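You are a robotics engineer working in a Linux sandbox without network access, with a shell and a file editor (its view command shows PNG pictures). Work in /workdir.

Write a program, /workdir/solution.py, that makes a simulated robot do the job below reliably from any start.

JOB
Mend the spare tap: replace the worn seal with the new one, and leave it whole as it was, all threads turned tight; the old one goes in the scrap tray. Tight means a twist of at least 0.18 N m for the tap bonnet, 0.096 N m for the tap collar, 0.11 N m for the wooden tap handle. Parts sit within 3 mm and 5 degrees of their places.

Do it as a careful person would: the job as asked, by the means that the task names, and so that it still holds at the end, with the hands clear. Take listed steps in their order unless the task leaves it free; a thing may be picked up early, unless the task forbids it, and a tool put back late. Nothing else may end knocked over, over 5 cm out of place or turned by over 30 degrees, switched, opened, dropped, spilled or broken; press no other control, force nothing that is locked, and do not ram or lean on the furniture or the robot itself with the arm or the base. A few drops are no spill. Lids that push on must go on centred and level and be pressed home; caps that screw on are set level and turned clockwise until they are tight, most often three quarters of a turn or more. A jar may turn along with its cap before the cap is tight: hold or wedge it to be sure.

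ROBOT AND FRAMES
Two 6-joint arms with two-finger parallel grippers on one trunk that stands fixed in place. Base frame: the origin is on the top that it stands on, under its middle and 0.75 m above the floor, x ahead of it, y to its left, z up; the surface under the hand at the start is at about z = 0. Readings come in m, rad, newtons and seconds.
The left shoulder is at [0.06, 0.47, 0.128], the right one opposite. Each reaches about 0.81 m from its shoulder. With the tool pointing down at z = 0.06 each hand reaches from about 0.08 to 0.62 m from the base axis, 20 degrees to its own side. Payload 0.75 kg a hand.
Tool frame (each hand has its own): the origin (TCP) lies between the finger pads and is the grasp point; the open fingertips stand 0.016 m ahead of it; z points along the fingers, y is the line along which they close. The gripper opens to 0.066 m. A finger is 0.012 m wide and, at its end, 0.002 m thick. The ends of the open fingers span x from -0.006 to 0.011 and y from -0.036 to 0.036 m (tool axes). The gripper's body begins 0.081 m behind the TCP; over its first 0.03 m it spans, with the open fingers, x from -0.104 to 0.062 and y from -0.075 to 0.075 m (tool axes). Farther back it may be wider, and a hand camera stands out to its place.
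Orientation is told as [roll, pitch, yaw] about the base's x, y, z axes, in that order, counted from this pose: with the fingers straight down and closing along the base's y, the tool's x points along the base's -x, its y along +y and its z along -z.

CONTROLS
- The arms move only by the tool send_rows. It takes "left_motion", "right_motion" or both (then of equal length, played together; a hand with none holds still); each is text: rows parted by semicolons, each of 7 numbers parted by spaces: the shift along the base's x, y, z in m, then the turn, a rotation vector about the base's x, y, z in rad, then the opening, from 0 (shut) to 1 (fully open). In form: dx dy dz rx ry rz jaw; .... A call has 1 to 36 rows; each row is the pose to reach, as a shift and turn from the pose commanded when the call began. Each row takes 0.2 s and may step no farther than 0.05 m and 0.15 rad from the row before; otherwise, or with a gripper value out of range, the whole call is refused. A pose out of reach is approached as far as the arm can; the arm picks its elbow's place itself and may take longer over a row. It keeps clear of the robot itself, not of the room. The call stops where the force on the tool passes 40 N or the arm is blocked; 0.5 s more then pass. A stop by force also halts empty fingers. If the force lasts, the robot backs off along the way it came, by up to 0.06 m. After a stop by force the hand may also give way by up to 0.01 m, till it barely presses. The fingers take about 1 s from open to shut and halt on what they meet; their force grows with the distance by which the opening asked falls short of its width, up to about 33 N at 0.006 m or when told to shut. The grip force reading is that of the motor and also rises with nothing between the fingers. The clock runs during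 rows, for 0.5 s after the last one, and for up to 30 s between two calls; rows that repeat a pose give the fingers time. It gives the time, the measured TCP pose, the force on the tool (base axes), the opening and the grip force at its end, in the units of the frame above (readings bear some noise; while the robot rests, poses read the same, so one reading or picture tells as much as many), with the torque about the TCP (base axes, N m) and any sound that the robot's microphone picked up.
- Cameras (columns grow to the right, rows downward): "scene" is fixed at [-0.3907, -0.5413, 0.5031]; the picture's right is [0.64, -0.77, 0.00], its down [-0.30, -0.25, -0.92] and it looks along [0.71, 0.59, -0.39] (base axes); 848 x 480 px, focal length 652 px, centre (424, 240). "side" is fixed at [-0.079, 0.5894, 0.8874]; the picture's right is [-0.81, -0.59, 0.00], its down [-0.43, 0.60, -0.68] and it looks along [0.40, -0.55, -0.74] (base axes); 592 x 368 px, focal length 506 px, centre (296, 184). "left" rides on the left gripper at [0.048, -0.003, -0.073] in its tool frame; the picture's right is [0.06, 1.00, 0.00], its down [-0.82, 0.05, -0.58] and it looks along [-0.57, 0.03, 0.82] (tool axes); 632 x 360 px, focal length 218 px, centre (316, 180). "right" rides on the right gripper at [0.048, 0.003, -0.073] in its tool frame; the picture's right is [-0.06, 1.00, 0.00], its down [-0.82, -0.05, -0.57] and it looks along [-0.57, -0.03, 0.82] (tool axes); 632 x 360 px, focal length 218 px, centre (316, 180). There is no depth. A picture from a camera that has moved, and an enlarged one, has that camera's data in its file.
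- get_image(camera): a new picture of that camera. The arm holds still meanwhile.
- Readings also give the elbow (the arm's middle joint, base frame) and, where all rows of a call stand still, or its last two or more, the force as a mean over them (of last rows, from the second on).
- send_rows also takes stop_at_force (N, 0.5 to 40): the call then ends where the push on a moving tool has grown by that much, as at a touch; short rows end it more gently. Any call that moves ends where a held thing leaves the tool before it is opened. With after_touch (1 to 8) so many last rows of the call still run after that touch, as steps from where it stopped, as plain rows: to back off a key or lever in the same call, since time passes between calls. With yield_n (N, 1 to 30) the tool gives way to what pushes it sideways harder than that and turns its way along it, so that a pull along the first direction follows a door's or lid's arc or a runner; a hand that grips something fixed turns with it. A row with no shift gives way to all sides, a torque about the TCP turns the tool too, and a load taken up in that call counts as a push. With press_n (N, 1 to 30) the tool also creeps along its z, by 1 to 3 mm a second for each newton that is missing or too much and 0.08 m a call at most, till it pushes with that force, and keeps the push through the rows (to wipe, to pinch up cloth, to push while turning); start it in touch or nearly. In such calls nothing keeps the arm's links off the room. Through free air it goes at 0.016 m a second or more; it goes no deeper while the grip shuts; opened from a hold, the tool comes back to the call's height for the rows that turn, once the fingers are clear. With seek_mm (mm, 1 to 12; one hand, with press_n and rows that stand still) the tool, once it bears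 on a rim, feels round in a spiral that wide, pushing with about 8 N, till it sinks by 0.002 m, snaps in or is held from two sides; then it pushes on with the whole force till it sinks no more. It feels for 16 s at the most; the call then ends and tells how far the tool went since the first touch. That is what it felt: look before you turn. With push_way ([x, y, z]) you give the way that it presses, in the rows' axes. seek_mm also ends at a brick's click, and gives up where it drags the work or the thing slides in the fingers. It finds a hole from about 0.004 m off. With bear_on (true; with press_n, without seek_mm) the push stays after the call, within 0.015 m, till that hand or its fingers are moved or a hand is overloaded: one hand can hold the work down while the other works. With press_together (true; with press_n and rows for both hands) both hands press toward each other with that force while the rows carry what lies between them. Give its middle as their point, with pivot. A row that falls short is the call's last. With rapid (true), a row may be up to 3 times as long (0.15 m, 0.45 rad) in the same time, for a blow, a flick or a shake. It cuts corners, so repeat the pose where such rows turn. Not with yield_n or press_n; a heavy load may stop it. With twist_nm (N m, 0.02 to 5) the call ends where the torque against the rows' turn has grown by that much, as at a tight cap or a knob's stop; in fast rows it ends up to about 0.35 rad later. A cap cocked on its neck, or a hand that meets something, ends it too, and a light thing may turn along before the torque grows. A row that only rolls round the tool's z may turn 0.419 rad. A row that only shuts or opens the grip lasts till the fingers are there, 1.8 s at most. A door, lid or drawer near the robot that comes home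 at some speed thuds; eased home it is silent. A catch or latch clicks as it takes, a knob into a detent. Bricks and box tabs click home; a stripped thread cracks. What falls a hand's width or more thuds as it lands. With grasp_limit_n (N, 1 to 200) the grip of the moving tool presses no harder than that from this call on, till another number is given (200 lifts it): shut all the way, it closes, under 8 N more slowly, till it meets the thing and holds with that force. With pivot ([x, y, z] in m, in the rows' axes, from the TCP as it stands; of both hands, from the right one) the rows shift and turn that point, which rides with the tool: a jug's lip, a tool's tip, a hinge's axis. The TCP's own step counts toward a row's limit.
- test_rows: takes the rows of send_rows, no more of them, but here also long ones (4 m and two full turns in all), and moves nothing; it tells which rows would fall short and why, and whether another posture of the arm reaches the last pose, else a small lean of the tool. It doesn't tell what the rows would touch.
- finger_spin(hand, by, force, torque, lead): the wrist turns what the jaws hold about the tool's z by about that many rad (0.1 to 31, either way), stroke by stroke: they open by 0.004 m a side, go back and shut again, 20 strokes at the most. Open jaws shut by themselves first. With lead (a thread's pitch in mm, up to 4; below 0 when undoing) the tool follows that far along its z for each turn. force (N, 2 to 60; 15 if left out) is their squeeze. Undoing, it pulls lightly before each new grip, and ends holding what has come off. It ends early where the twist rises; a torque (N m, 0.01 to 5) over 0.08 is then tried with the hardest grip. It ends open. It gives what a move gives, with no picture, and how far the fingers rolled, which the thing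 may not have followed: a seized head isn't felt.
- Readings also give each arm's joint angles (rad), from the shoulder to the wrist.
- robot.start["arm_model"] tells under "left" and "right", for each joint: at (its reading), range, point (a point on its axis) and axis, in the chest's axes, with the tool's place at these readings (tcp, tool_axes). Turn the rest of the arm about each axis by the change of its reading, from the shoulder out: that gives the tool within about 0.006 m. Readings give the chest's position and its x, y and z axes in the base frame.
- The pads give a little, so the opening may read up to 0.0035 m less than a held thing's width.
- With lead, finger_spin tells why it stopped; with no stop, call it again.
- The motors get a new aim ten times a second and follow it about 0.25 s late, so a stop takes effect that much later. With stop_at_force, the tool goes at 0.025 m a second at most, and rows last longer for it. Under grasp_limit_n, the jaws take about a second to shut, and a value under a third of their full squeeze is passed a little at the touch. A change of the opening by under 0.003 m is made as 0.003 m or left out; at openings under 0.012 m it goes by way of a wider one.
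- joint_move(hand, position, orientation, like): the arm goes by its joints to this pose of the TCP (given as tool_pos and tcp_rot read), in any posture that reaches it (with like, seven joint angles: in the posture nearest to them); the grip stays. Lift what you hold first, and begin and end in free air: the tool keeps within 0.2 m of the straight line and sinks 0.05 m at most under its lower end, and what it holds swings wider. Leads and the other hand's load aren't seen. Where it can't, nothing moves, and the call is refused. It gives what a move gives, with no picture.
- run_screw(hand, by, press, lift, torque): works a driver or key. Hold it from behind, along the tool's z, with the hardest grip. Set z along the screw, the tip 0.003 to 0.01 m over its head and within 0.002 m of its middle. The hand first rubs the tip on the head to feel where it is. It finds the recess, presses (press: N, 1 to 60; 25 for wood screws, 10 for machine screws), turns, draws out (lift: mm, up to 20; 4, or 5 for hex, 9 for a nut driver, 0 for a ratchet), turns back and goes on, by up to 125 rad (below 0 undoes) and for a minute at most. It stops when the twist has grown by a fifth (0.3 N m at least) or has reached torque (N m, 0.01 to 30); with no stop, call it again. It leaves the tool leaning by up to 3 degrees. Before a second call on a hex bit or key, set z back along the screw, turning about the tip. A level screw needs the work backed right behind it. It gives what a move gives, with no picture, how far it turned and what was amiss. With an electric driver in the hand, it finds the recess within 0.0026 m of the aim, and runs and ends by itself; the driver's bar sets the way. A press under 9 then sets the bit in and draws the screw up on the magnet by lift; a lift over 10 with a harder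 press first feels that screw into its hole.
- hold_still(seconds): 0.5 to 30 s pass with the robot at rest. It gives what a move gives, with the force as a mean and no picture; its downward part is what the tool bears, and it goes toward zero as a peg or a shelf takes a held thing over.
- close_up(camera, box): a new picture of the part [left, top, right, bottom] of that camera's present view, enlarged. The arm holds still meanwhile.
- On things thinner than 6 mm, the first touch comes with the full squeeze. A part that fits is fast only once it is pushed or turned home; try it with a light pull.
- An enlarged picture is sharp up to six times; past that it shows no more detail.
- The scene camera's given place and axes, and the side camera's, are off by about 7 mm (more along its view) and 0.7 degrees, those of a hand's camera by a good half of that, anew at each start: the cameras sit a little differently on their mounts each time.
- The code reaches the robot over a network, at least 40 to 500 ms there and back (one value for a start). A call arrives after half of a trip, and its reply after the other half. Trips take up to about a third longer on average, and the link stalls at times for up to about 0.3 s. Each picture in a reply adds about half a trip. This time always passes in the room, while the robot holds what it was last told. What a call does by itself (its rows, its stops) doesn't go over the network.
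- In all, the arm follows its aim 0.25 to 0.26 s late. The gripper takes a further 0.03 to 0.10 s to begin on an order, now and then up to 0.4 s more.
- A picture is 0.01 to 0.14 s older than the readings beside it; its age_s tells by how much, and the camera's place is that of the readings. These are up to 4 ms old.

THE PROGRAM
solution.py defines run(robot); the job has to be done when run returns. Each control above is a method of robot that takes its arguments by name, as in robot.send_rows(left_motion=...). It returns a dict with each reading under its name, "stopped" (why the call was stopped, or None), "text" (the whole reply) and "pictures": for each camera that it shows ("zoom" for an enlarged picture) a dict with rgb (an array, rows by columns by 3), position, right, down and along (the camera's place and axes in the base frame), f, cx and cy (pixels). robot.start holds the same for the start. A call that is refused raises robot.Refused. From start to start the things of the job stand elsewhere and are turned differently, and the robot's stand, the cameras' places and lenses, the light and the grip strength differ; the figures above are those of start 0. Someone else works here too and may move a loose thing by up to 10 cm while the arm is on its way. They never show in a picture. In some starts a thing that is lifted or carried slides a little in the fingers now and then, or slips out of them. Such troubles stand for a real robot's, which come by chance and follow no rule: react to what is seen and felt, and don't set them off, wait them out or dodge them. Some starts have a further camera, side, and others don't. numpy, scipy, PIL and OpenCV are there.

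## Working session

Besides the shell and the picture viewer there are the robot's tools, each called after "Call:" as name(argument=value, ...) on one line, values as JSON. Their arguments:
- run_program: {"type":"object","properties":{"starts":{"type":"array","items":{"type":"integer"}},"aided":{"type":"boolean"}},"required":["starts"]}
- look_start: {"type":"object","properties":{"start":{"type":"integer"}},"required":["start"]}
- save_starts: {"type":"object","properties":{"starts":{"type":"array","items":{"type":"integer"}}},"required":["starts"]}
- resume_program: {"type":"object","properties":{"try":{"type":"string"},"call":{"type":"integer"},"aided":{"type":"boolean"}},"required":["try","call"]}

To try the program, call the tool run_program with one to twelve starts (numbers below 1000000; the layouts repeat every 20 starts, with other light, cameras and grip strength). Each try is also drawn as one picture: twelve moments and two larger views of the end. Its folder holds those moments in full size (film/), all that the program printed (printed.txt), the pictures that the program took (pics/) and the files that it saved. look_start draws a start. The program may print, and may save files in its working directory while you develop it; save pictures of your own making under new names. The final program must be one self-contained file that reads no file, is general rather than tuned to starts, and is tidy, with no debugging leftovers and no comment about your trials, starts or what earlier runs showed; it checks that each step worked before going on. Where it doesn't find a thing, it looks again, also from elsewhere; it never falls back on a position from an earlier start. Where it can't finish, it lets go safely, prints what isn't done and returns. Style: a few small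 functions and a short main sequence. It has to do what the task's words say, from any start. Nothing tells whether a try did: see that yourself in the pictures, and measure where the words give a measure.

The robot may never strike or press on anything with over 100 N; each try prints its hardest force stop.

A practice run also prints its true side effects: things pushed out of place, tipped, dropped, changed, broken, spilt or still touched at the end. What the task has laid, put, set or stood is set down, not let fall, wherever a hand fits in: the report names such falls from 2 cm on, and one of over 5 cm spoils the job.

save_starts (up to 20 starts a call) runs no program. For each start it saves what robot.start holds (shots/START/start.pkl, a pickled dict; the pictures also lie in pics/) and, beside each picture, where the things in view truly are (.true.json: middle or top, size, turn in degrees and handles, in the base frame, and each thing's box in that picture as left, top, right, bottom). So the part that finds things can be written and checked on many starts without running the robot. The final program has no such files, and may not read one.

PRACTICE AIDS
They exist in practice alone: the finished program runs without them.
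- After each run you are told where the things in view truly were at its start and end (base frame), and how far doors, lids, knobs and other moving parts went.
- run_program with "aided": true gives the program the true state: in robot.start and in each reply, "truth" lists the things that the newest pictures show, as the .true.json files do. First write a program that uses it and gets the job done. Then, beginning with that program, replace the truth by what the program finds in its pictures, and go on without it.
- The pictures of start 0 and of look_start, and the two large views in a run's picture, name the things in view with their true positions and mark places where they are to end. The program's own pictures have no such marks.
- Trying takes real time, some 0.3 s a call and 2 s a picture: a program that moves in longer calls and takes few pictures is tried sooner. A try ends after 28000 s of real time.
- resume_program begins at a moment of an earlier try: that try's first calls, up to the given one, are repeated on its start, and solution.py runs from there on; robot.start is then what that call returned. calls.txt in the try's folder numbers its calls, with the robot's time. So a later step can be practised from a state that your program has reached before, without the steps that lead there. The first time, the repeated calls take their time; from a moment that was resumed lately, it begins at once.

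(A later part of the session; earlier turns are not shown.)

```bash
cd /workdir; cat dev/core.py
```

```text
import itertools
from dataclasses import dataclass

import cv2
import numpy as np
from scipy.optimize import least_squares
from scipy.spatial.transform import Rotation

UP = np.array([0., 0., 1.])
DOWN = np.diag([-1., 1., -1.])
STANDING = np.eye(3)
FINGERTIPS = np.array([0.0034, 0, 0.016])
SPAN = 0.066
JOINTS = [0, 1, 3, 4, 5, 6]
LEAN = 0.014
GAIN, EXTRA = 0.8, 0.8
LAG = np.array([1.5, 11.5, 6.0]) / 1000


class Trouble(Exception):
    """A step did not work."""


def rot(vector):
    return Rotation.from_rotvec(vector).as_matrix()


def vec(matrix):
    return Rotation.from_matrix(matrix).as_rotvec()


def norm(v):
    return np.linalg.norm(v, axis=-1)


def unit(v):
    return v / (norm(v)[..., None] + 1e-12)


def at(place, z):
    return np.array([place[0], place[1], z])


def heading(angle):
    return np.stack([np.cos(angle), np.sin(angle), 0 * angle], -1)


def upright(yaw):
    return rot(yaw * UP) @ DOWN


def camera_axes(picture):
    return Rotation.from_matrix(np.array([picture[k] for k in ("right", "down", "along")]).T).as_matrix()


class View:
    def __init__(self, picture, place=None, axes=None):
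        self.rgb, self.f = picture["rgb"], picture["f"]
        self.centre = np.array([picture["cx"], picture["cy"]]) - 0.5
        self.place = np.array(picture["position"]) if place is None else place
        self.axes = camera_axes(picture) if axes is None else axes

    def pixel(self, points):
        seen = (points - self.place) @ self.axes
        return seen[..., :2] / np.maximum(seen[..., 2:], 1e-3) * self.f + self.centre

    def ray(self, pixel):
        flat = (np.asarray(pixel) - self.centre) / self.f
        return np.concatenate([flat, np.ones_like(flat[..., :1])], -1) @ self.axes.T

    def on_level(self, pixel, z):
        ray = self.ray(pixel)
        return self.place + ray * (z - self.place[2]) / np.minimum(ray[..., 2:], -1e-3)

    def scale(self, point):
        return self.f / ((point - self.place) @ self.axes[:, 2])

    def shows(self, points):
        """Which points lie in the picture and are not hidden by the fingers."""
        pixels, (place, axes) = self.pixel(points), self.tool
        eye, rays = (self.place - place) @ axes, (points - self.place) @ axes
        _, y, z = np.moveaxis(eye + rays * eye[0] / np.maximum(-rays[..., :1], eye[0]), -1, 0)
        hidden = (abs(y) > self.gap / 2) & (z < 0.035)
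        return ((pixels > 0) & (pixels < np.array(self.rgb.shape[1::-1]) - 1)).all(-1) & ~hidden

    def box(self, points, margin):
        """The part of the picture that holds some points, with a margin in m around them."""
        size, pixels = np.array(self.rgb.shape[1::-1]), self.pixel(points)
        room = margin * self.scale(points)[:, None]
        low, high = (pixels - room).min(0), (pixels + room).max(0)
        half = size * np.clip(((high - low) / size).max() / 2, 1 / 12, 1 / 2)
        middle = np.clip((low + high) / 2, half, size - half)
        return [int(round(v)) for v in (*(middle - half), *(middle + half))]


class Arm:
    def __init__(self, robot, side):
        self.robot, self.side, self.reply = robot, side, robot.start
        self.model = robot.start["arm_model"][side]
        self.chest = np.array(robot.start["chest position"])
        self.shoulder = self.chest + self.model["point"][1]
        self.errors = np.zeros(13)
        self.lead = np.zeros(3)
        self.stopped = ""
        self.sign = 1 if side == "right" else -1
        self.jaw = 1.0
        self.aim = -UP
        self.picture = robot.start["pictures"][side]
        place, axes = self.reading()
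        self.mount = axes.T @ (self.picture["position"] - place), axes.T @ camera_axes(self.picture)

    def get(self, name):
        return np.array(self.reply[f"{self.side}_{name}"])

    def reading(self):
        return self.get("tool_pos"), Rotation.from_euler("xyz", self.get("tcp_rot")).as_matrix() @ DOWN

    def jacobian(self):
        turn, shift, columns = np.eye(3), np.zeros(3), []
        change = self.get("joint angles") - self.model["at"]
        for k in JOINTS:
            axis, point = np.array(self.model["axis"][k]), self.chest + self.model["point"][k]
            columns.append([*np.cross(turn @ axis, self.get("tool_pos") - turn @ point - shift), *turn @ axis])
            step = rot(axis * change[k])
            turn, shift = turn @ step, shift + turn @ (point - step @ point)
        return np.array(columns).T

    def corrected(self, place, axes, jacobian):
        sag = np.cross(UP, axes[:, 2]) @ jacobian[3:] * [0, 0, 0, 1, 1, 0]
        twist = jacobian @ (self.errors[:6] + self.errors[12] * sag)
        return place + twist[:3], rot(twist[3:]) @ axes

    def pose(self):
        return self.corrected(*self.reading(), self.jacobian())

    def camera(self, place, axes):
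        return place + axes @ (self.mount[0] + self.errors[6:9]), axes @ self.mount[1] @ rot(self.errors[9:12])

    def view(self, picture, jacobian):
        axes = camera_axes(picture) @ self.mount[1].T
        tool = self.corrected(picture["position"] - axes @ self.mount[0], axes, jacobian)
        view = View(picture, *self.camera(*tool))
        view.tool, view.gap = tool, self.get("finger_gap")
        return view

    def look(self, points=None, margin=0.0):
        if points is None:
            picture = self.picture = self.robot.get_image(camera=self.side)["pictures"][self.side]
        else:
            box = View(self.picture, *self.camera(*self.pose())).box(points, margin)
            picture = self.robot.close_up(camera=self.side, box=box)["pictures"]["zoom"]
        return self.view(picture, self.jacobian())

    def motion(self, rows):
        return {self.side + "_motion": "; ".join(" ".join(f"{v:.5f}" for v in (*row, self.jaw)) for row in rows)}

    def reaches(self, poses):
        return "fall short" not in self.robot.test_rows(**self.motion([self.off(*pose) for pose in poses]))["text"]

    def send(self, rows, **options):
        """Play rows of shift and turn, and keep track of the commanded pose."""
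        place, angles = self.get("tool_pos"), self.get("joint angles")
        self.reply = self.robot.send_rows(**self.motion(rows), **options)
        self.stopped = self.reply["stopped"] or ""
        reset = "measured one" in self.stopped or "out of reach" in self.reply["text"]
        self.aim = self.reading()[1][:, 2] if reset else rot(rows[-1][3:]) @ self.aim
        moved = (self.get("joint angles") - angles)[JOINTS[:3]]
        lead = self.lead + self.joint_steps(place + rows[-1][:3] - self.get("tool_pos"))
        sliding = np.clip(np.minimum(abs(moved), np.sign(moved) * (lead - self.lead + moved)) / 0.015, 0, 1)
        lead += sliding * (np.sign(moved) * LAG - lead)
        if "press_n" in options:
            lead = LAG * np.clip(moved / 0.01, -1, 1)
        self.lead = np.zeros(3) if self.stopped else np.clip(lead, -LAG - 0.01, LAG + 0.01)
        if self.stopped and "asked" not in self.stopped and "seek_mm" not in options:
            raise Trouble(self.stopped.split(": ", 1)[-1].split(";")[0])
        if self.jaw == 0 and not self.holds():
            raise Trouble("the fingers are empty")

    def holds(self):
        return self.jaw == 0 and self.get("finger_gap") > 0.012

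    def grip(self, gap):
        self.jaw = gap / SPAN
        self.send([np.zeros(6)])

    def wrist(self):
        return self.get("joint angles")[6]

    def roll(self, to, pace=0.41, about=0.0, wait=0, **options):
        """Roll the wrist to an angle, round a line that lies `about` off the TCP along the tool's x."""
        angle, offset = to - self.wrist(), about * self.pose()[1][:, 0]
        shares = np.r_[[0] * wait, np.linspace(0, 1, int(abs(angle) / pace) + 2)[1:]]
        try:
            self.send([np.r_[offset - rot(s * angle * self.aim) @ offset, s * angle * self.aim] for s in shares], **options)
        except self.robot.Refused:
            if pace < 0.15:
                raise
            self.roll(to, 0.149, about, min(wait, 1), **options)

    def joint_steps(self, shift):
        return np.linalg.lstsq(self.jacobian()[:3, :3], shift, rcond=0.02)[0]

    def shift(self, shift, turn=(0, 0, 0), pace=0.03, **options):
        twist = np.r_[shift, turn]
        count = int(max(norm(twist[:3]) / pace, norm(twist[3:]) / 0.14)) + 1
        self.send([twist * (k + 1) / count for k in range(count)], **options)

    def off(self, place, axes):
        now, turned = self.pose()
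        return np.r_[place - now, vec(axes @ turned.T)]

    def go(self, place, axes, **options):
        self.shift(*np.split(self.off(place, axes), 2), **options)

    def nudge(self, twist, lean=LEAN, **options):
        """A small step. The shoulder sticks most, so it rests where a slight lean of the hand does as well."""
        jacobian, weights = self.jacobian(), np.array([1, 1, 1, 0.01, 0.01, 0.01])
        steps = np.linalg.lstsq(jacobian * weights[:, None] * [1, 0, 1, 1, 1, 1], twist * weights, rcond=1e-4)[0]
        if norm((jacobian @ steps - twist)[3:5]) > lean:
            steps = np.linalg.lstsq(jacobian, twist, rcond=0.01)[0]
        way, share = np.sign(steps[:3]), np.minimum(abs(steps[:3]) / 0.003, 1)
        extra = way * np.maximum(LAG - way * self.lead, 0) * share - self.lead * (share < 0.01)
        steps = GAIN * steps + EXTRA * np.r_[extra, 0, 0, 0]
        self.shift(*np.split(jacobian @ steps, 2), pace=0.01, **options)

    def relax(self):
        """Bring the command to where the arm is, so that it pushes on nothing."""
        self.shift(*np.split(-self.jacobian()[:, :3] @ self.lead, 2))

    def settle(self, place, axes, within=0.0007, tries=8):
        """Nudge the tool till it is at a pose and at rest."""
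        before = self.off(place, axes)
        for _ in range(tries):
            twist = self.off(place, axes)
            resting, before = abs(twist[2] - before[2]) < 2 * within + 0.001, twist
            if resting and norm(twist[:3] * [1, 1, 0.6]) < within and norm(twist[3:5]) < 1.3 * LEAN:
                return
            self.nudge(twist)

    def bearing(self, place):
        return np.arctan2(place[1] - self.shoulder[1], place[0] - self.shoulder[0])
```

```bash
cd /workdir; sed -n 1,420p dev/job.py
```

```text
@dataclass(eq=False)
class Part:
    """Shape is a turned profile and its visible rims, in mm. Seat is the height of its foot on the tap, grasp that of the
    fingertips over its foot, room the opening that passes it freely, twist the torque it is tightened with, and bore the
    radius of a rim that only its underside has."""
    name: str
    shape: tuple
    seat: float
    grasp: float
    width: float
    room: float
    thread: float = 0.0
    pitch: float = 0.0
    twist: float = 0.0
    bore: float = 0.0


RING = [(11.25, 0), (11.25, 5.6), (10.95, 6)], [(10.95, 6), (4.6, 6)]
TAP = ([(10, 96), (10, 104), (10.8, 104), (10.8, 111), (10.3, 112), (3.75, 112), (3.75, 130), (4, 130), (4, 138),
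        (3, 139.5), (3, 150.8), (2, 152)], [(10.3, 112), (2, 152)])
WORN = Part("worn seal", RING, 0.112, 0.002, 0.0225, 0.042)
SEAL = Part("new seal", RING, 0.112, 0.0015, 0.0225, 0.042)
WASHER = Part("washer", RING, 0.118, 0.001, 0.0225, 0.042)
BONNET = Part("bonnet", ([(16.7, 0), (16.7, 17), (15.8, 18), (16, 21), (15.3, 22)], [(15.3, 22), (4.75, 22)]),
              0.106, 0.004, 0.034, 0.052, thread=0.0045, pitch=0.0015, twist=0.32, bore=0.012)
COLLAR = Part("collar", ([(11.7, 0), (11.7, 11), (11.25, 12)], [(11.25, 12), (4.4, 12)]),
              0.134, 0.002, 0.024, 0.044, thread=0.00375, pitch=0.00125, twist=0.18, bore=0.0054)
HANDLE = Part("handle", ([(9.6, 0), (9.6, 12), (10.05, 20), (11.6, 40), (13.4, 60), (14.5, 72), (15, 80), (13.8, 87), (7.9, 93)],
                         [(7.9, 93), (9.6, 12)]), 0.146, 0.024, 0.029, 0.064, thread=0.0045, pitch=0.001, twist=0.2)
# Edges of the tap's body and of the plate that carries it; x points from the stem to that plate.
STAND = wire([(61, -40, 11), (61, -23, 100), (45, -12, 85), (-30, -11, 85), (-42, -6, 52), (-42, 6, 52), (-30, 11, 85), (45, 12, 85),
              (50, 23, 100), (50, 40, 11), (50, -40, 11), (50, -23, 100), (50, -12, 110), (50, 12, 110), (61, 23, 100), (61, 40, 11)])
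# Boxes round the shut hand, open to the rear: least and greatest x, greatest y and z in the tool's frame.
HAND = np.array([(-8, 14, 6, 16), (-17, 22, 14, -8), (-25, 30, 21, -28), (0, 62, 12, -45), (-35, 30, 76, -76), (-116, 0, 23, -104)]) / 1000
STEM_TOP, TRAVEL, HIGH, STROKE = 0.152, 0.205, 0.3, 2.5
SEEN, FOUND, ATTEMPTS = 0.2, 0.28, 10


class Worker(Arm):
    """An arm with what it knows of the things, in its own frame. The list of parts on the tap is shared."""

    def __init__(self, robot, side, stack):
        super().__init__(robot, side)
        self.stack = stack
        self.places = {}            # foot and axes of each part that has been set down
        self.tap = self.facing = self.tray = None
        self.level = np.inf         # height of the table under the tap
        self.first = self.ground = self.red = None
        self.held = None            # foot and axes of the part in the hand, in the tool's frame
        self.near = None            # where the hand was when the present step last went wrong
        self.attempt = 0
        self.tried = []             # closing directions that have failed on the present part


def stacked(parts):
    """The shape of the tap with these parts on it."""
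    profile, rims = TAP
    for part in parts:
        own, own_rims = ([(r, z + 1000 * part.seat) for r, z in points] for points in part.shape)
        (_, low), (_, high) = own[0], own[-1]
        radii, heights = np.transpose(profile)
        below = [p for p in profile if p[1] < low] + [(np.interp(low - 0.01, heights, radii), low)]
        above = [p for p in profile if p[1] > high]
        profile = below + own + [(np.interp(high + 0.01, heights, radii), high)] * bool(above) + above
        rims = rims + own_rims
    return profile, rims


def lying(own):
    return abs(own[2, 2]) < 0.7


def on_side(yaw):
    return rot(yaw * UP) @ rot([0, np.pi / 2, 0])


def rest_on(part, place, own):
    """The foot of a part that rests with its middle over a place."""
    half = half_way(part.shape)
    return place + (part.width / 2 if lying(own) else half) * UP - half * own[:, 2]


# Moving about

def yaw_of(axes):
    return np.arctan2(-axes[0, 1], axes[1, 1])


def level(arm):
    return upright(yaw_of(arm.pose()[1]))


def tilted(yaw, lean):
    return rot(-lean * heading(yaw + np.pi / 2)) @ upright(yaw)


def drawn_back(place, axes):
    """Where a leaning hand gets to when it backs out along its fingers."""
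    return place - np.clip(TRAVEL - place[2], 0, 0.12) * axes[:, 2] * (axes[2, 2] > -0.99)


def route(arm, place, axes):
    """Poses that back out, rise, swing round close to the shoulder, and reach out and in again."""
    (now, turned), height = arm.pose(), max(place[2], TRAVEL)
    start, end = drawn_back(now, turned), drawn_back(place, axes)
    poses = [(start, turned), (at(start, max(start[2], TRAVEL)), turned)]
    if abs(arm.bearing(now) - arm.bearing(place)) > 0.3 or norm(arm.off(place, axes)[3:]) > 1:
        poses += [(at(arm.shoulder + 0.25 * heading(angle), height), upright(angle)) for angle in map(arm.bearing, (now, place))]
    return poses + [(at(end, height), axes), (end, axes), (place, axes)]


def travel(arm, place, axes):
    for k, pose in enumerate(route(arm, place, axes)):
        if k == 2 and abs(arm.wrist()) > 1 and arm.pose()[1][2, 2] < -0.99:
            arm.roll(0)
        if norm(arm.off(*pose)) > 0.015:
            arm.go(*pose)


def home(arm):
    travel(arm, at(arm.shoulder + [0.22, 0, 0], HIGH + 0.02), upright(0))


def slide(arm, place, axes, step=0.004, way=UP):
    """Go along a straight way in short corrected steps."""
    for _ in range(40):
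        twist = arm.off(place, axes)
        far = twist[:3] @ way
        blocked = np.sign(far) * arm.get("force") @ way < -18
        if abs(far) < (0.003 if blocked else 0.001):
            return
        if blocked:
            break
        twist[:3] += (np.clip(far, -step, step) - far) * way
        arm.nudge(twist, lean=0)
    raise Trouble("something is in the way")


def strain(arm, place, axes):
    """How hard a pose is for the arm: too far off, or with the tool in line with the forearm."""
    wrist = place - 0.2 * axes[:, 2] - arm.shoulder
    slope = np.arcsin(unit(wrist)[2]) - np.arccos(min(norm(wrist) / 0.606, 1))
    forearm = np.cos(slope) * unit(at(wrist, 0)) + np.sin(slope) * UP
    return 100 * max(norm(wrist) - 0.55, 0) + 3 * max(0.4 - np.arccos(forearm @ axes[:, 2]), 0)


def obstacles(arm):
    """Points at most 0.01 m inside the tap and the parts that have been set down."""
    points = [arm.tap + STAND @ arm.facing.T, arm.tap + wire([(0, 0, 70), (0, 0, 148)])]
    for part, (foot, own) in arm.places.items():
        points.append(np.linspace(foot, foot + 2 * half_way(part.shape) * own[:, 2], 6))
    return np.concatenate(points)


def crowding(points, part, place, axes):
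    """A cost that grows as the hand, coming in along its fingers to a pose, gets near some points."""
    (x, y, z), (back, front, side, ahead) = ((points - place) @ axes).T[..., None], HAND.T
    gap = np.max([back - x, x - front, abs(y) - side - part.room / 2 * (ahead > -0.04), z - ahead], 0).min() - 0.01
    return 100 * max(0.012 - gap, 0)


def cheapest(arm, options):
    """Of some options (cost, tool axes, places to go to), the axes and places of the cheapest that the arm can follow."""
    options = sorted(options, key=lambda option: option[0])
    for cost, axes, places in options[:150]:
        if cost < 4 and arm.reaches(route(arm, places[0], axes) + [(place, axes) for place in places[1:]]):
            return axes, places
    raise Trouble("the hand cannot get there")


# Finding things

def enlarged(arm, shape, guess, span, own=STANDING):
    radii, heights = np.transpose(shape[0]) / 1000
    return arm.look(guess + heights[:, None] * own[:, 2], radii.max() + span)


def sight(arm, shape, guess, span=0.004, depth=0.0, own=STANDING, earlier=()):
    """Where a shape is near a guess, from an enlarged picture."""
    place, _, score = fit([enlarged(arm, shape, guess, span, own), *earlier], shape, guess, [span, span, depth], own)
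    if score < SEEN:
        raise Trouble("not seen where it should be")
    return place


def overlook(arm, shape, guess, span):
    """Two enlarged pictures of a place, from high up and from two sides. After a failure the sides change."""
    target, views = guess + half_way(shape) * UP, []
    reach, bearing = max(norm((target - arm.shoulder)[:2]) - 0.15, 0.2), arm.sign * min(arm.sign * arm.bearing(target), 1.25)
    for side in np.array([-0.06, 0.06]) + arm.sign * (0, 0, -0.12, 0.1)[arm.attempt % 4]:
        eye = at(arm.shoulder + reach * heading(bearing + side / max(reach, 0.3)), HIGH + 0.01)
        along = unit(target - 0.015 * heading(bearing) - eye)
        across = unit(np.cross(heading(bearing), along))
        arm.go(eye, np.c_[np.cross(across, along), across, along])
        views.append(enlarged(arm, shape, guess, span))
    return views


def colour_fits(arm, view, part, foot, own=STANDING):
    """Set against the table, the collar and handle are brownish; of the rings, one is red, one light and one dark."""
    rim = 0.0102 * heading(np.linspace(0, 2 * np.pi, 40)) @ own.T + foot + (half_way(part.shape) - 0.0015) * own[:, 2]
    colours, table = sample(view.rgb, view.pixel(rim)[None])[0], table_colour(arm, arm.ground)
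    red, brown = np.percentile((tint(colours) - tint(table)) @ [[1, 1], [-1, 0], [0, -1]], 80, axis=0)
    light = np.percentile(colours[:, 1], 60) > min(1.12 * table[1], 235)
    if part.thread:
        return (brown > 0.55) == (part is not BONNET)
    return part is (SEAL if red > 0.44 else WASHER if light else WORN)


def find_tap(arm, part):
    """Find the tap and, if a step has gone wrong, see whether the part is on it."""
    rest = [other for other in arm.stack if other is not part]
    for guess in [arm.tap] * (arm.tap is not None) + dark_plates(arm, arm.ground):
        views = overlook(arm, stacked(rest + [part]), guess, 0.035)
        place, _, score = max((fit(views, stacked(parts), guess, [0.035, 0.035, 0.006]) for parts in (rest, rest + [part])),
                              key=lambda found: found[2])
        if score > FOUND - 0.02:
            seat = place + (part.seat + part.thread / 2) * UP
            foot, _, score = fit(views, part.shape, seat, [0.002, 0.002, 0.006 + part.thread / 2])
            on = score > FOUND and abs(foot - seat)[2] < 0.003 + part.thread / 2 and colour_fits(arm, views[0], part, foot)
            if arm.near is not None:
                arm.stack[:] = rest + [part] * bool(on)
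            return at(place, place[2] if np.isinf(arm.level) else arm.level)
    raise Trouble("the tap is not to be seen")


def upside_down(views, part, foot):
    """Whether the upper end of a standing part shows the rim of its underside."""
    rim = foot + 2 * half_way(part.shape) * UP + part.bore * heading(np.linspace(0, 2 * np.pi, 60))
    return part.bore and np.mean([wire_match(view, edge_field(view, 0.9), rim) for view in views]) > 0.52


def stance(views, part, guess, span):
    """Foot, axes and score of a part near a place on the table: standing, on its head or on its side."""
    foot, own, score = fit(views, part.shape, guess + 0.012 * UP, [span, span, 0.016])
    if upside_down(views, part, foot):
        return foot + 2 * half_way(part.shape) * UP, DOWN, max(score, 0.6)
    if score > 0.6:
        return foot, own, score
    sides = [on_side(yaw) for yaw in np.linspace(0, 2 * np.pi, 24, endpoint=False)]
    fits = [fit(views, part.shape, rest_on(part, guess + 0.005 * UP, side), [span, span, 0.009], side, 0.1) for side in sides]
    place, side, _ = max(fits, key=lambda pose: pose[2])
    place, side, match = fit(views, part.shape, place, [0.002] * 3, side, 0.1)
    return (place, side, match - 0.1) if match - 0.1 > score else (foot, own, score)


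def find_loose(arm, part):
    """Look closely at the small things that are new on the table, or red, till one of them is the part."""
    score = arm.red if part is SEAL else new_specks(arm.first, arm.ground, 0.4 * part.width)
    for place, _ in arm.places.values():
        score = score * (away(place) > 0.022)
    if arm.near is not None:
        score = score * np.exp(-away(arm.near) / 0.12)
    guesses = [(guess, max(0.02, 1.2 * half_way(part.shape))) for guess in peaks(score * (away(arm.shoulder) < 0.68), 4)]
    best = None, None, FOUND + 0.08
    home(arm)
    for guess, span in guesses + [(at(arm.near, 0), 0.05)] if arm.near is not None else guesses:
        views = overlook(arm, part.shape, guess, span + half_way(part.shape))
        foot, own, match = stance(views, part, guess, span)
        if match > best[2] and colour_fits(arm, views[0], part, foot, own):
            best = foot, own, match
        if best[2] > 0.55:
            break
    if best[0] is None:
        raise Trouble("not found")
    return best[:2]


def take_stock(arm, part):
    """Map the arm's half of the table, and forget where the part was unless it is on the tap."""
    shots = sweep(arm)
    if arm.first is None:
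        calibrate(arm, shots)
    views = [arm.view(*shot) for shot in shots]
    arm.ground, arm.red = ground_map(views, 0.006), red_specks(views)
    if arm.first is None:
        arm.first = arm.ground
    if part is WORN:
        arm.tray = yellow_tray(arm, views)
    if part in arm.places:
        arm.near = arm.places.pop(part)[0]
    arm.tap = find_tap(arm, part)
    fields = [edge_field(view, 1.1) for view in views]
    arm.facing = max((rot(yaw * UP) for yaw in np.arange(0, 2 * np.pi, 0.05)),
                     key=lambda own: sum(wire_match(*seen, arm.tap + STAND @ own.T) for seen in zip(views, fields)))


def free_spot(arm, part):
    """A bare place in front of the shoulder. The tall handle stands farther out, clear of the hand's way to the rest."""
    room = clearance(arm, arm.ground)
    for other, (place, _) in arm.places.items():
        room = np.minimum(room, away(place) - 0.09 * (HANDLE in (part, other)))
    wish = arm.shoulder + [0.44 if part is HANDLE else 0.28, 0, 0]
    return peaks(np.minimum(room, 0.07) - 0.1 * away(wish))[0]


# Taking parts

def grasp_place(part, foot, axes, own=STANDING):
    """Where the TCP goes to hold a part. Leaning fingers hold it with their lower corner; a lying handle by its thick end."""
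    half, corner = half_way(part.shape), 0.0027 * np.clip(-axes[2, 0] / 0.3, -1, 1)
    along, height = (max(half, 2 * half - 0.018), -0.006) if lying(own) else (half, part.grasp - half)
    return foot + along * own[:, 2] + height * UP - axes @ (FINGERTIPS + [corner, 0, 0])


def askew(own):
    """The lean of the tool that would stand a part upright, given its axes in the tool's frame."""
    return np.arctan2(-own[0, 2], -own[2, 2])


def stations(arm, part, foot, axes, own, side):
    """Two places to look at a part from, and the one to grasp it at. The standing handle is met from the side."""
    place = grasp_place(part, foot, axes, own)
    if part is HANDLE and not lying(own):
        return place + 0.05 * at(axes[:, 0], 0) + 0.085 * UP, place + 0.05 * at(axes[:, 0], 0) + 0.03 * UP, place
    back = (STEM_TOP + 0.014 - part.seat) * UP if part in arm.stack else -0.04 * axes[:, 2]
    return place + back + 0.015 * unit(back) + 0.045 * side * axes[:, 1], place + back, place


def grasps(arm, part, foot, own):
    """The ways to take a part, with costs for what is hard for the arm, near to other things or tried before."""
    bearing, free, points = arm.bearing(foot), clearance(arm, arm.ground), obstacles(arm)
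    turns, leans = np.linspace(-2.8, 2.8, 29), [-0.6, -0.4, -0.2, 0, 0.2, 0.4, 0.55, 0.7]
    if part in arm.stack:
        turns, leans = [0], np.arange(0, 0.75, 0.05) if part is WORN else [0]
    elif lying(own):
        turns = np.angle(complex(*own[:2, 2]) * np.array([1, -1]) / np.exp(1j * bearing)).clip(-2.85, 2.85)
    tips = FINGERTIPS + [(x, side * (part.room / 2 + y), 0) for x in (-0.006, 0.006) for y in (-0.003, 0.004) for side in (-1, 1)]
    for turn, lean, side in itertools.product(turns, leans, (1, -1)):
        axes = tilted(bearing + turn, lean)
        places = stations(arm, part, foot, axes, own, side)
        cost = 0.05 * abs(turn) + 0.5 * abs(askew(axes.T @ own)) + strain(arm, places[2] + 0.05 * UP, axes)
        cost += sum(0.25 * ((side * axes[:, 1] @ old + 1) / 2) ** 6 + 0.25 * (axes[:, 1] @ old) ** 8 for old in arm.tried)
        if part not in arm.stack:
            cost += max(crowding(points, part, place, axes) for place in (places[0], places[2], places[2] + 0.012 * UP))
            cost += (under(free, places[2] + tips @ axes.T) == 0).mean() + 0.1 * (under(free, places[2][None] - 0.1 * axes.T) == 0).mean()
        yield cost, axes, places


def centre(arm, part, foot, axes, own):
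    """Bring the open fingers round a part, and return where it is."""
    for _ in range(4):
        arm.settle(grasp_place(part, foot, axes, own), axes, within=0.0009)
        foot = sight(arm, part.shape, foot, 0.004, 0.002 if part.thread else 0, own)
        if norm(arm.off(grasp_place(part, foot, axes, own), axes)[:3] * [1, 1, 0.6]) < 0.0013:
            break
    return foot


def clasp(arm, part, foot, axes, own=STANDING):
    """Centre the fingers on a part and shut them; afresh if the hand has crept up or down, or only nips a ring's edge."""
    for _ in range(3):
        arm.grip(part.width + 0.01)
        foot = centre(arm, part, foot, axes, own)
        arm.grip(0)
        if not part.thread and arm.get("finger_gap") < part.width - 0.003:
            foot = foot - 0.0015 * UP
        elif abs(arm.off(grasp_place(part, foot, axes, own), axes)[2]) < (0.004 if part.thread else 0.002):
            break
    arm.relax()
    place, axes = arm.pose()
    arm.held = (foot - place) @ axes, axes.T @ own
    return foot


def approach(arm, part, foot, own):
    """Choose how to take a part, look at it from two places and bring the fingers round it."""
    mounted = part in arm.stack
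    axes, places = cheapest(arm, grasps(arm, part, foot, own))
    _, hover, grasp = places - foot
    arm.tried.append(axes[:, 1] * np.copysign(1, (places[0] - places[1]) @ axes[:, 1] + 1e-6))
    arm.grip(part.room)
    travel(arm, places[0], axes)
    if mounted:
        foot = sight(arm, stacked(arm.stack), arm.tap, 0.028, 0.008) + part.seat * UP
    foot = sight(arm, part.shape, foot, 0.003 if mounted else 0.014, 0.006, own)
    aside = enlarged(arm, part.shape, foot, 0.004, own)
    arm.go(foot + hover, axes)
    foot = sight(arm, part.shape, foot, 0.005, 0.005, own, [aside])
    if part is HANDLE and not lying(own):
        hover = at(hover, grasp[2])
    arm.settle(foot + hover, axes, within=0.002)
    if mounted or part is HANDLE and not lying(own):
        arm.go(foot + grasp, axes, pace=0.015)
    else:
        slide(arm, foot + grasp - 0.002 * axes[:, 2], axes, 0.007, axes[:, 2])
    return foot, axes


def comes_away(arm):
    """Whether the held part follows a light pull."""
    height = arm.pose()[0][2]
    arm.send([np.zeros(6)] * 14, press_n=2, push_way=[0, 0, 1])
    return arm.pose()[0][2] > height + 0.0015


def unscrew(arm, part, foot):
    """Turn a part off stroke by stroke. The push on it keeps the loose stand from sliding."""
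    rise, risen = part.pitch * STROKE / np.pi, foot[2] - part.seat - arm.tap[2]
    for stroke in range(1, 12):
        arm.grip(part.width + 0.01)
        arm.roll(STROKE, about=FINGERTIPS[0])
        foot = clasp(arm, part, foot, level(arm)) + rise * UP
        arm.roll(-STROKE, about=FINGERTIPS[0], wait=3, press_n=6)
        if risen + stroke * rise > part.thread and comes_away(arm):
            return
    raise Trouble("it does not come off")


def lift_off(arm, axes):
    """Draw the held part up till its foot is clear of the stem."""
    place, now = arm.pose()
    slide(arm, place + max(arm.tap[2] + STEM_TOP + 0.008 - (place + now @ arm.held[0])[2], 0) * UP, axes)


def pick(arm, part):
    """Take a part off the tap, or up from where it lies."""
    mounted = part in arm.stack
```

```bash
cd /workdir; sed -n 420,650p dev/job.py
```

```text
    mounted = part in arm.stack
    foot, own = (arm.tap + part.seat * UP, STANDING) if mounted else arm.places.pop(part, None) or find_loose(arm, part)
    foot, axes = approach(arm, part, foot, own)
    if mounted and part.thread:
        arm.level = min(arm.level, foot[2] - part.seat)
        arm.tap = at(foot, arm.level)
        unscrew(arm, part, foot)
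        axes = level(arm)
    else:
        foot = clasp(arm, part, foot, axes, own)
    if mounted:
        lift_off(arm, axes)
        arm.stack.remove(part)
    else:
        slide(arm, grasp_place(part, foot, axes, own) + 0.012 * UP, axes)
    arm.tried.clear()


# Putting parts down

def in_hand(arm, part):
    """See how the part sits between the fingers now."""
    place, axes = arm.pose()
    guess, own = place + axes @ arm.held[0], axes @ arm.held[1]
    view = enlarged(arm, part.shape, guess, 0.008, own)
    foot, own, score = fit([view], part.shape, guess, [0.007] * 3, own, 0.04 * (part is HANDLE))
    if score > FOUND:
        arm.held = (foot - place) @ axes, axes.T @ own
    return score > FOUND


def touch_down(arm):
    """Lower the hand till a second light push gets it no farther."""
    for _ in range(4):
        height = arm.pose()[0][2]
        arm.shift(-0.026 * UP, pace=0.002, stop_at_force=5)
        if arm.pose()[0][2] > height - 0.0015:
            return


def righting_lean(arm, part):
    """The lean of the tool at which the held part, let go, settles on its foot; or else on its side, as a first half turn."""
    tilt, slack = askew(arm.held[1]), max(np.arctan2(part.width / 2, half_way(part.shape)) - 0.5, 0)
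    lean = tilt - np.clip(tilt, -slack, slack)
    if part is HANDLE or -0.65 < lean < 0.85:
        return lean, True
    return np.clip(tilt - np.sign(tilt) * np.pi / 2, -0.6, 0.8), False


def resting_place(arm, part, spot, axes):
    """Where the TCP is when the held part touches down at a spot."""
    (radii, heights), slope = np.transpose(part.shape[0]) / 1000, (axes @ arm.held[1])[2, 2]
    return spot + (radii * np.sqrt(max(1 - slope ** 2, 0)) - heights * slope).max() * UP - axes @ arm.held[0]


def landings(arm, part, spot):
    """The ways to set the held part down at a spot, with their costs."""
    points = obstacles(arm)
    for turn in np.linspace(-2.8, 2.8, 29):
        axes = tilted(arm.bearing(spot) + turn, righting_lean(arm, part)[0])
        place = resting_place(arm, part, spot, axes)
        yield 0.05 * abs(turn) + strain(arm, place, axes) + crowding(points, part, place, axes), axes, [place + 0.04 * UP, place]


def set_down(arm, part, spot):
    """Set the held part down at a spot, and return its foot and axes as they are seen then."""
    axes, places = cheapest(arm, landings(arm, part, spot))
    travel(arm, places[0], axes)
    in_hand(arm, part)
    lean, stands = righting_lean(arm, part)
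    axes = tilted(yaw_of(axes), lean)
    arm.settle(resting_place(arm, part, spot, axes) + 0.012 * UP, axes, within=0.002)
    touch_down(arm)
    place, axes = arm.pose()
    if (place - resting_place(arm, part, spot, axes))[2] > 0.009:
        raise Trouble("something lies where it was to go")
    arm.grip(part.width + 0.014)
    arm.grip(part.room)
    length = axes @ arm.held[1][:, 2]
    own = STANDING if stands else on_side(np.arctan2(length[1], length[0]))
    middle = at(place + axes @ arm.held[0] + half_way(part.shape) * length, spot[2])
    return sight(arm, part.shape, rest_on(part, middle, own), 0.014, 0.007, own), own


def park(arm, part):
    arm.places[part] = set_down(arm, part, free_spot(arm, part))


def check_tray(arm, place, radius):
    """From over a place in the tray, no bare table may show round it."""
    travel(arm, at(place, TRAVEL), upright(arm.bearing(place)))
    view, points = arm.look(), place + radius * heading(np.linspace(0, 2 * np.pi, 60))
    colours = sample(view.rgb, view.pixel(points)[None])[0]
    if (bare(colours, table_colour(arm, arm.ground)) & view.shows(points)).mean() > 0.1:
        raise Trouble("the tray is not where it was")


def scrap(arm, part):
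    check_tray(arm, arm.tray, 0.04)
    check_tray(arm, set_down(arm, part, arm.tray)[0], 0.02)


def lower_on(arm, part):
    """Thread the held part over the stem, down to its seat or to where its thread begins."""
    over, bearing = arm.tap + (STEM_TOP + 0.01) * UP, arm.bearing(arm.tap)
    travel(arm, grasp_place(part, over + 0.01 * UP, upright(bearing)) - 0.04 * heading(bearing), upright(bearing))
    arm.roll(-STROKE)
    axes, shape = level(arm), stacked(arm.stack)
    arm.settle(grasp_place(part, over, axes) - 0.022 * axes[:, 0], axes, within=0.002)
    arm.tap = sight(arm, shape, sight(arm, shape, arm.tap, 0.016), 0.002)
    if not in_hand(arm, part) or abs(askew(arm.held[1])) > 0.07:
        raise Trouble("it has turned in the fingers")
    held = axes @ arm.held[0]
    arm.settle(arm.tap + (STEM_TOP + 0.008) * UP - held, axes, within=0.002)
    arm.settle(arm.tap + (STEM_TOP + 0.003) * UP - held, axes, within=0.0005)
    end = arm.tap + (part.seat + part.thread + 0.001) * UP - held
    try:
        slide(arm, end, axes, 0.003)
    except Trouble:
        if not arm.holds():
            raise
        arm.send([np.zeros(6)] * 2, press_n=5, seek_mm=2)
        slide(arm, at(arm.pose()[0], end[2]), axes, 0.003)


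def turn_in(arm, part, pace):
    """One clockwise stroke under a light push. True once the part resists with its full twist."""
    while arm.wrist() < STROKE - 0.1:
        arm.roll(min(arm.wrist() + 32 * pace, STROKE), pace=pace, about=FINGERTIPS[0], wait=3, press_n=5, twist_nm=0.1)
        twists = []
        while (twists or arm.stopped) and len(twists) < 14 and arm.wrist() < STROKE + 0.3:
            arm.send([np.r_[0, 0, 0, 0.025 * arm.aim]])
            twists.append(arm.get("torque")[2])
            if len(twists) > 1 and np.mean(twists[-2:]) > part.twist:
                return True
    return False


def screw_on(arm, part):
    rise, foot = part.pitch * STROKE / np.pi, arm.tap + (part.seat + part.thread) * UP
    for stroke in range(1, 10):
        if turn_in(arm, part, 0.3 if (stroke + 1) * rise < part.thread else 0.07):
            return
        if stroke == 1 and comes_away(arm):
            raise Trouble("its thread does not take")
        arm.grip(part.width + 0.01)
        arm.roll(-STROKE, about=FINGERTIPS[0])
        foot = clasp(arm, part, foot - rise * UP, level(arm))
    raise Trouble("it does not get tight")


def mount(arm, part):
    for _ in range(3):
        if abs(askew(arm.held[1])) > 0.07:
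            park(arm, part)
            pick(arm, part)
    lower_on(arm, part)
    if part.thread:
        screw_on(arm, part)
    arm.grip(part.width + 0.014)
    seat = arm.tap + part.seat * UP
    if sight(arm, part.shape, seat, depth=part.thread)[2] > seat[2] + 0.002:
        raise Trouble("it is not down on its seat")
    arm.stack.append(part)
    arm.grip(part.room)


# The job

def let_go(arm, part):
    """Empty the hand: what is fast on the tap stays there, anything else is set down. Then draw the arm back."""
    if arm.holds():
        place, axes = arm.pose()
        foot = place + axes @ FINGERTIPS - part.grasp * UP - arm.tap
        if norm(foot[:2]) > 0.04 or not 0.09 < foot[2] < STEM_TOP + 0.004:
            park(arm, part)
        elif comes_away(arm):
            lift_off(arm, axes)
            park(arm, part)
    arm.grip(part.room)
    home(arm)


def persist(arm, step, part):
    """Carry a step out; if it goes wrong, empty the hand, see where everything is now, and begin it again."""
    arm.near = None
    for arm.attempt in range(ATTEMPTS):
        try:
            if arm.attempt:
                let_go(arm, part)
            if arm.attempt or arm.first is None:
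                take_stock(arm, part)
            pick(arm, part)
            step(arm, part)
            return True
        except (Trouble, arm.robot.Refused) as trouble:
            print(f"{part.name}: {trouble}")
            if arm.pose()[0][2] < HIGH - 0.04:
                arm.near = arm.pose()[0]
    return False


def finish(arm, part):
    """Get an arm out of the way with an empty hand."""
    for _ in range(3):
        try:
            return let_go(arm, part)
        except (Trouble, arm.robot.Refused) as trouble:
            print(f"{arm.side} arm: {trouble}")


def run(robot):
    stack = [WORN, WASHER, BONNET, COLLAR, HANDLE]
    left, right = Worker(robot, "left", stack), Worker(robot, "right", stack)
    steps = [(right, park, part) for part in (HANDLE, COLLAR, BONNET, WASHER)] + [(left, scrap, WORN)]
    steps += [(right, mount, part) for part in (SEAL, WASHER, BONNET, COLLAR, HANDLE)]
    finish(left, WORN)
    finish(right, HANDLE)
    while steps:
        arm, step, part = steps[0]
        left.tap = right.tap
        if not persist(arm, step, part):
            print("Not done:", "; ".join(f"{step.__name__} the {part.name}" for _, step, part in steps))
            return finish(arm, part)
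        steps.pop(0)
        if not steps or steps[0][0] is not arm:
            finish(arm, part)
```

```bash
cd /workdir; cat dev/vision.py dev/calib.py dev/maps.py
```

```text
def half_way(shape):
    return (shape[0][0][1] + shape[0][-1][1]) / 2000


def outline(shape, eye):
    """Short pieces (middles and spans, m) of the edges that a turned shape shows to an eye, in the shape's own frame."""
    profile, rims, eye = np.array(shape[0], float), shape[1], eye * 1000
    toward, far = np.arctan2(eye[1], eye[0]), max(norm(eye[:2]), 1e-6)
    (r, z), (dr, dz) = profile[:-1].T, np.diff(profile, axis=0).T
    grazing = np.arccos(np.clip((r + dr / (dz + 1e-9) * (eye[2] - z)) / far, -1, 1))
    grazing = np.r_[np.pi * (eye[2] < z[0]), grazing, np.pi * (eye[2] > profile[-1, 1])]
    lines = []
    for k, side in itertools.product(range(len(r)), (-1, 1)):
        if 0 < grazing[k + 1] < np.pi:
            radii, heights = np.linspace(profile[k], profile[k + 1], int(dz[k] / 1.5) + 2).T
            lines.append(radii[:, None] * heading(toward + side * grazing[k + 1]) + heights[:, None] * UP)
    arcs = [(*corner, *sorted(grazing[k:k + 2])) for k, corner in enumerate(profile) if tuple(corner) not in rims]
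    for (radius, height, first, last), side in itertools.product(arcs + [(*rim, 0, np.pi) for rim in rims], (-1, 1)):
        angles = toward + side * np.linspace(first, last, int((last - first) * radius) + 1)
        lines.append(radius * heading(angles) + height * UP)
    points = np.concatenate([(line[1:] + line[:-1]) / 2 for line in lines])
    spans = np.concatenate([np.diff(line, axis=0) for line in lines])
    probes = points[:, None] + unit(eye - points)[:, None] * np.geomspace(0.7, 100, 24)[:, None]
    hidden = (norm(probes[..., :2]) < np.interp(probes[..., 2], profile[:, 1], profile[:, 0], 0, 0) - 0.1).any(1)
    return points[~hidden] / 1000, spans[~hidden] / 1000


def edge_field(view, blur):
    """Direction of the colour edges as a doubled angle, weighted by how clear they are."""
    smooth = cv2.GaussianBlur(np.sqrt(view.rgb.astype(np.float32) + 10), (0, 0), blur)
    gx, gy = (cv2.Sobel(smooth, -1, k, 1 - k) * blur / 8 for k in (1, 0))
    field = np.dstack([(gx * gx - gy * gy).sum(2), (2 * gx * gy).sum(2)])
    size = np.sqrt(norm(field))[..., None] + 1e-6
    return (field / size / (size + 0.15)).astype(np.float32)


def sample(image, pixels):
    return cv2.remap(image, pixels.astype(np.float32), None, cv2.INTER_LINEAR)


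def edge_match(view, field, shape, poses, axes):
    """How well a shape's outline lies on the edges, from 0 to 1, for poses given as place of its middle and small tilt."""
    middle, half = poses[:, :3].mean(0), half_way(shape)
    points, spans = outline(shape, (view.place - middle) @ axes + half * UP)
    points, spans = (points - half * UP) @ axes.T, spans @ axes.T
    pixels = view.pixel(middle + points)
    u, v = (view.pixel(middle + points + spans) - pixels).T
    length = np.hypot(u, v) + 1e-9
    weight = view.shows(middle + points) / length
    found = sample(field, view.pixel(poses[:, None, :3] + points + np.cross(poses[:, None, 3:], points)))
    return found.reshape(len(poses), -1) @ (np.c_[v * v - u * u, -2 * u * v] * weight[:, None]).ravel() / (weight @ length ** 2 + 1)


def fit(views, shape, guess, span, axes=STANDING, lean=0.0):
    """Foot, axes and score of a shape that lies within span (x, y, z) of a guess and may be tilted a little from its axes."""
    span, random, half = np.array(span, float), np.random.default_rng(0), half_way(shape)
    step, middle = max(0.001, span.max() / 18, lean * half), guess + half * axes[:, 2]
    counts = 2 * np.ceil(span / step / [1, 1, 2]).astype(int) + 1
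    poses = np.stack(np.meshgrid(*map(np.linspace, middle - span, middle + span, counts), 0, 0, 0), -1).reshape(-1, 6)
    for size in np.geomspace(step, 0.0001, 4):
        fields = [edge_field(view, max(0.9, 0.35 * size * view.scale(middle))) for view in views]
        jitter = np.r_[np.eye(6)[:3] * np.r_[span > 0, 0, 0, 0], np.c_[np.zeros((2, 3)), axes.T[:2]] * lean / step] * size / 2
        for _ in range(3):
            scores = np.mean([edge_match(view, field, shape, poses, axes) for view, field in zip(views, fields)], 0)
            best = poses[np.argsort(-scores)[:12]]
            steps = random.normal(size=(300, 12)) @ (best - best[0]) / 3 + random.normal(size=(300, 5)) @ jitter * random.random((300, 1))
            poses = np.r_[best[:1], best[0] + steps]
            poses[:, :3] = np.clip(poses[:, :3], middle - span - step, middle + span + step)
    axes = rot(best[0, 3:]) @ axes
    return best[0, :3] - half * axes[:, 2], axes, scores.max()


def wire(corners):
    """Points (m) along the line through some corners (mm)."""
    corners = np.array(corners) / 1000
    return np.concatenate([np.linspace(a, b, int(norm(b - a) / 0.004) + 1, endpoint=False) for a, b in zip(corners, corners[1:])])


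def wire_match(view, field, points):
    """How well the line through some points lies on the edges."""
    pixels = view.pixel(points)
    u, v = unit(np.gradient(pixels, axis=0)).T
    return ((sample(field, pixels[None])[0] * np.c_[v * v - u * u, -2 * u * v]).sum(1) * view.shows(points)).mean()


def features(view):
    mask = np.full(view.rgb.shape[:2], 255, np.uint8)
    cv2.fillPoly(mask, np.array([[[0, 165], [275, 110], [200, 360], [0, 360]],
                                 [[632, 155], [365, 108], [440, 360], [632, 360]]]), 0)
    sift = cv2.SIFT_create(1200, contrastThreshold=0.01, enable_precise_upscale=True)
    points, marks = sift.detectAndCompute(cv2.cvtColor(view.rgb, cv2.COLOR_RGB2GRAY), mask)
    flat = (np.array([p.pt for p in points]) - view.centre) / view.f
    return np.c_[flat, np.ones(len(flat))], np.sqrt(marks / marks.sum(1, keepdims=True))


def pair_up(views):
    found, pairs = [features(view) for view in views], []
    for i, j in itertools.combinations(range(len(views)), 2):
        near = cv2.BFMatcher().knnMatch(found[i][1], found[j][1], k=2)
        good = np.array([(a.queryIdx, a.trainIdx) for a, b in near if a.distance < 0.7 * b.distance])
        if len(good) >= 20:
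            a, b = found[i][0][good[:, 0]], found[j][0][good[:, 1]]
            _, kept = cv2.findEssentialMat(a[:, :2], b[:, :2], np.eye(3), cv2.USAC_MAGSAC, 0.999, 1 / views[i].f)
            if kept is not None and kept.sum() >= 15:
                pairs.append((i, j, a[kept.ravel() > 0], b[kept.ravel() > 0]))
    return pairs


def ray_gaps(first, second, a, b):
    a, b, base = a @ first.axes.T, b @ second.axes.T, second.place - first.place
    slopes = np.c_[(np.cross(b, base) @ first.axes)[:, :2], (np.cross(base, a) @ second.axes)[:, :2]]
    return first.f * (np.cross(a, b) @ base) / norm(slopes)


SURVEY = [(0.75, 0.36, 0.32, 0.0, 0.0, 0.0), (0.40, 0.30, 0.33, 0.45, -0.25, 0.3), (0.55, 0.18, 0.31, 0.1, -0.45, -0.6),
          (1.10, 0.18, 0.34, 0.3, 0.0, -0.2), (1.40, 0.30, 0.31, -0.3, -0.3, 0.2), (1.35, 0.46, 0.32, 0.3, -0.4, -0.7),
          (1.15, 0.43, 0.30, 0.0, 0.1, 0.0), (1.05, 0.52, 0.33, 0.5, -0.1, 0.3), (1.05, 0.34, 0.31, -0.2, -0.45, 1.1),
          (0.80, 0.24, 0.30, -0.15, 0.2, 0.7), (0.50, 0.22, 0.36, 0.2, -0.3, 1.2), (0.55, 0.38, 0.32, 0.15, -0.1, 1.6),
          (0.80, 0.32, 0.31, 0.4, 0.25, 0.6), (0.95, 0.27, 0.31, 0.0, 0.0, 0.2)]
FINGER_EDGES = np.array([[[18.1, -24], [12.1, 0]], [[8.1, 16], [-1.3, 16]], [[-1.3, 16], [-5.8, -9]]]) / 1000
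SPREAD = np.array([1e-4, .02, .02, .03, .03, .05, .005, .005, .005, .005, .005, .005, .005])


def sweep(arm):
    """Pictures of the arm's half of the table from many sides, each with the arm's Jacobian."""
    shots = []
    arm.grip(SPAN)
    for bearing, reach, z, roll, pitch, yaw in SURVEY:
        arm.go(at(arm.shoulder + reach * heading(arm.sign * bearing), z),
               rot([arm.sign * roll, pitch, 0]) @ upright(arm.sign * yaw))
        arm.look()
        shots.append((arm.picture, arm.jacobian()))
    return shots


def fingertips_seen(view, field):
    """The middles of the open fingers' ends in the tool's frame, and the pixels where a map of edges shows them."""
    shifts = np.stack(np.meshgrid(*[np.arange(-12, 12, 0.2)] * 2), -1).reshape(-1, 1, 2)
    tips, pixels = FINGERTIPS + [[0, -SPAN / 2, 0], [0, SPAN / 2, 0]], []
    for tip in tips:
        score = 0
        for first, last in view.pixel(np.insert(FINGER_EDGES, 1, tip[1], axis=2)):
            u, v = unit(last - first)
            score = score + sample(field, np.linspace(first, last, 14)[1:-1] + shifts).sum(1) @ [v * v - u * u, -2 * u * v]
        pixels.append(view.pixel(tip) + shifts[score.argmax(), 0])
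    return tips, np.array(pixels)


def calibrate(arm, shots):
    """Find the errors of the joints and of the camera's mount that make the pictures agree with each other and with the fingers."""
    pairs = pair_up([arm.view(*shot) for shot in shots])
    field = np.mean([edge_field(View(picture), 1.1) for picture, _ in shots], 0)

    def own_view():
        return View(shots[0][0], *arm.camera(np.zeros(3), np.eye(3)))

    def misfit(scaled, weight):
        arm.errors = scaled * SPREAD
        views = [arm.view(*shot) for shot in shots]
        gaps = np.concatenate([ray_gaps(views[i], views[j], a, b) for i, j, a, b in pairs]) / 0.4
        return np.r_[np.sign(gaps) * np.sqrt(np.log1p(gaps ** 2)), scaled, weight * (own_view().pixel(tips) - pixels).ravel()]

    for weight in (0, 30, 30, 30):
        tips, pixels = fingertips_seen(own_view(), field)
        arm.errors = least_squares(misfit, arm.errors / SPREAD, args=[weight]).x * SPREAD


CELL = 0.002
GROUND = np.stack(np.meshgrid(np.arange(-0.05, 0.7, CELL), np.arange(-0.75, 0.75, CELL), indexing="ij"), -1)


def ground_map(views, z):
    """A picture from straight above of what lies at height z: the median of all views, black where unseen."""
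    points, layers = np.dstack([GROUND, np.full(GROUND.shape[:2], z)]), []
    for view in views:
        rays = points - view.place
        seen = view.shows(points) & (norm(rays[..., :2]) < -1.4 * rays[..., 2])
        layers.append(np.where(seen[..., None], sample(view.rgb, view.pixel(points)), np.uint16(999)))
    layers = np.sort(layers, 0)
    count = (layers < 999).sum(0)
    return (np.take_along_axis(layers, count[None] // 2, 0)[0] * (count > 1)).astype(np.uint8)


def blurred(image, size):
    return cv2.GaussianBlur(image.astype(np.float32), (0, 0), size / CELL)


def away(place):
    return norm(GROUND - place[:2])


def under(image, points):
    """What a map shows at some places."""
    return sample(image, (points[None, :, 1::-1] - GROUND[0, 0, ::-1]) / CELL)[0]


def peaks(score, count=1, apart=0.03):
    """The places of the highest values of a map, some way apart."""
    places = []
    for _ in range(count):
        places.append(at(GROUND.reshape(-1, 2)[score.argmax()], 0))
        score = np.where(away(places[-1]) > apart, score, -np.inf)
    return places


def tint(colours):
    """Colour without its brightness; a camera's cast only shifts it."""
    logs = np.log(colours + 10.0)
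    return logs - logs.mean(-1, keepdims=True)


def table_colour(arm, ground):
    return np.median(ground[ground.any(2) & (away(arm.shoulder + [0.28, 0, 0]) < 0.15)], 0)


def bare(colours, table):
    return norm(tint(colours) - tint(table)) < 0.08


def clearance(arm, ground):
    """How far it is from each place to anything that is not bare table."""
    free = blurred(bare(ground, table_colour(arm, ground)) & ground.any(2), 0.003) > 0.5
    return cv2.distanceTransform(free.astype(np.uint8), cv2.DIST_L2, 5) * CELL


def dark_plates(arm, ground):
    """Where the tap's stand may be: broad patches, no brighter than the table and neither green nor brown."""
    table = table_colour(arm, ground)
    plate = ground.any(2) & (norm(tint(ground) - tint(table) - [0.075, -0.12, 0.045]) < 0.07) & (ground[..., 1] < 1.4 * table[1])
    return peaks(blurred(plate & (away(arm.shoulder) > 0.13), 0.045) * (away(arm.shoulder) < 0.65), 3, 0.05)


def yellow_tray(arm, views):
    ground = ground_map(views, 0.02)
    yellow = (tint(ground) - tint(table_colour(arm, ground))) @ [0.7, 0, -0.7] > 0.42
    patches = cv2.findContours(cv2.dilate(yellow.astype(np.uint8), np.ones((3, 3))), cv2.RETR_EXTERNAL, cv2.CHAIN_APPROX_SIMPLE)[0]
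    for (column, row), size, _ in map(cv2.minAreaRect, sorted(patches, key=cv2.contourArea, reverse=True)):
        if np.allclose(np.sort(size) * CELL, [0.108, 0.138], atol=0.025):
            return at(GROUND[round(row), round(column)], 0.004)
    raise Trouble("the tray is not to be seen")


def red_specks(views):
    """A map that is high at small red things, on the table or as high as a peg."""
    reds = [(ground_map(views, z) @ [1, -1.3, 0]).clip(0) for z in (0.008, 0.03)]
    return np.max([blurred(red, 0.005) - blurred(red, 0.025) for red in reds], 0)


def new_specks(before, after, size):
    """A map that is high at round things of about a size that one ground map shows and an earlier one does not."""
    old, new = (np.dstack([tint(ground), 0.4 * np.log(ground[..., 1:2] + 10.0)]) for ground in (before, after))
    change = blurred(norm(new - old) * (blurred(before.any(2) & after.any(2), 0.004) > 0.99), size)
    xx, xy, yy = (cv2.Sobel(change, -1, *order) * (size / CELL) ** 2 for order in ((2, 0), (1, 1), (0, 2)))
    return np.tanh(4 * (-(xx + yy) / 2 - np.hypot((xx - yy) / 2, xy)))
```

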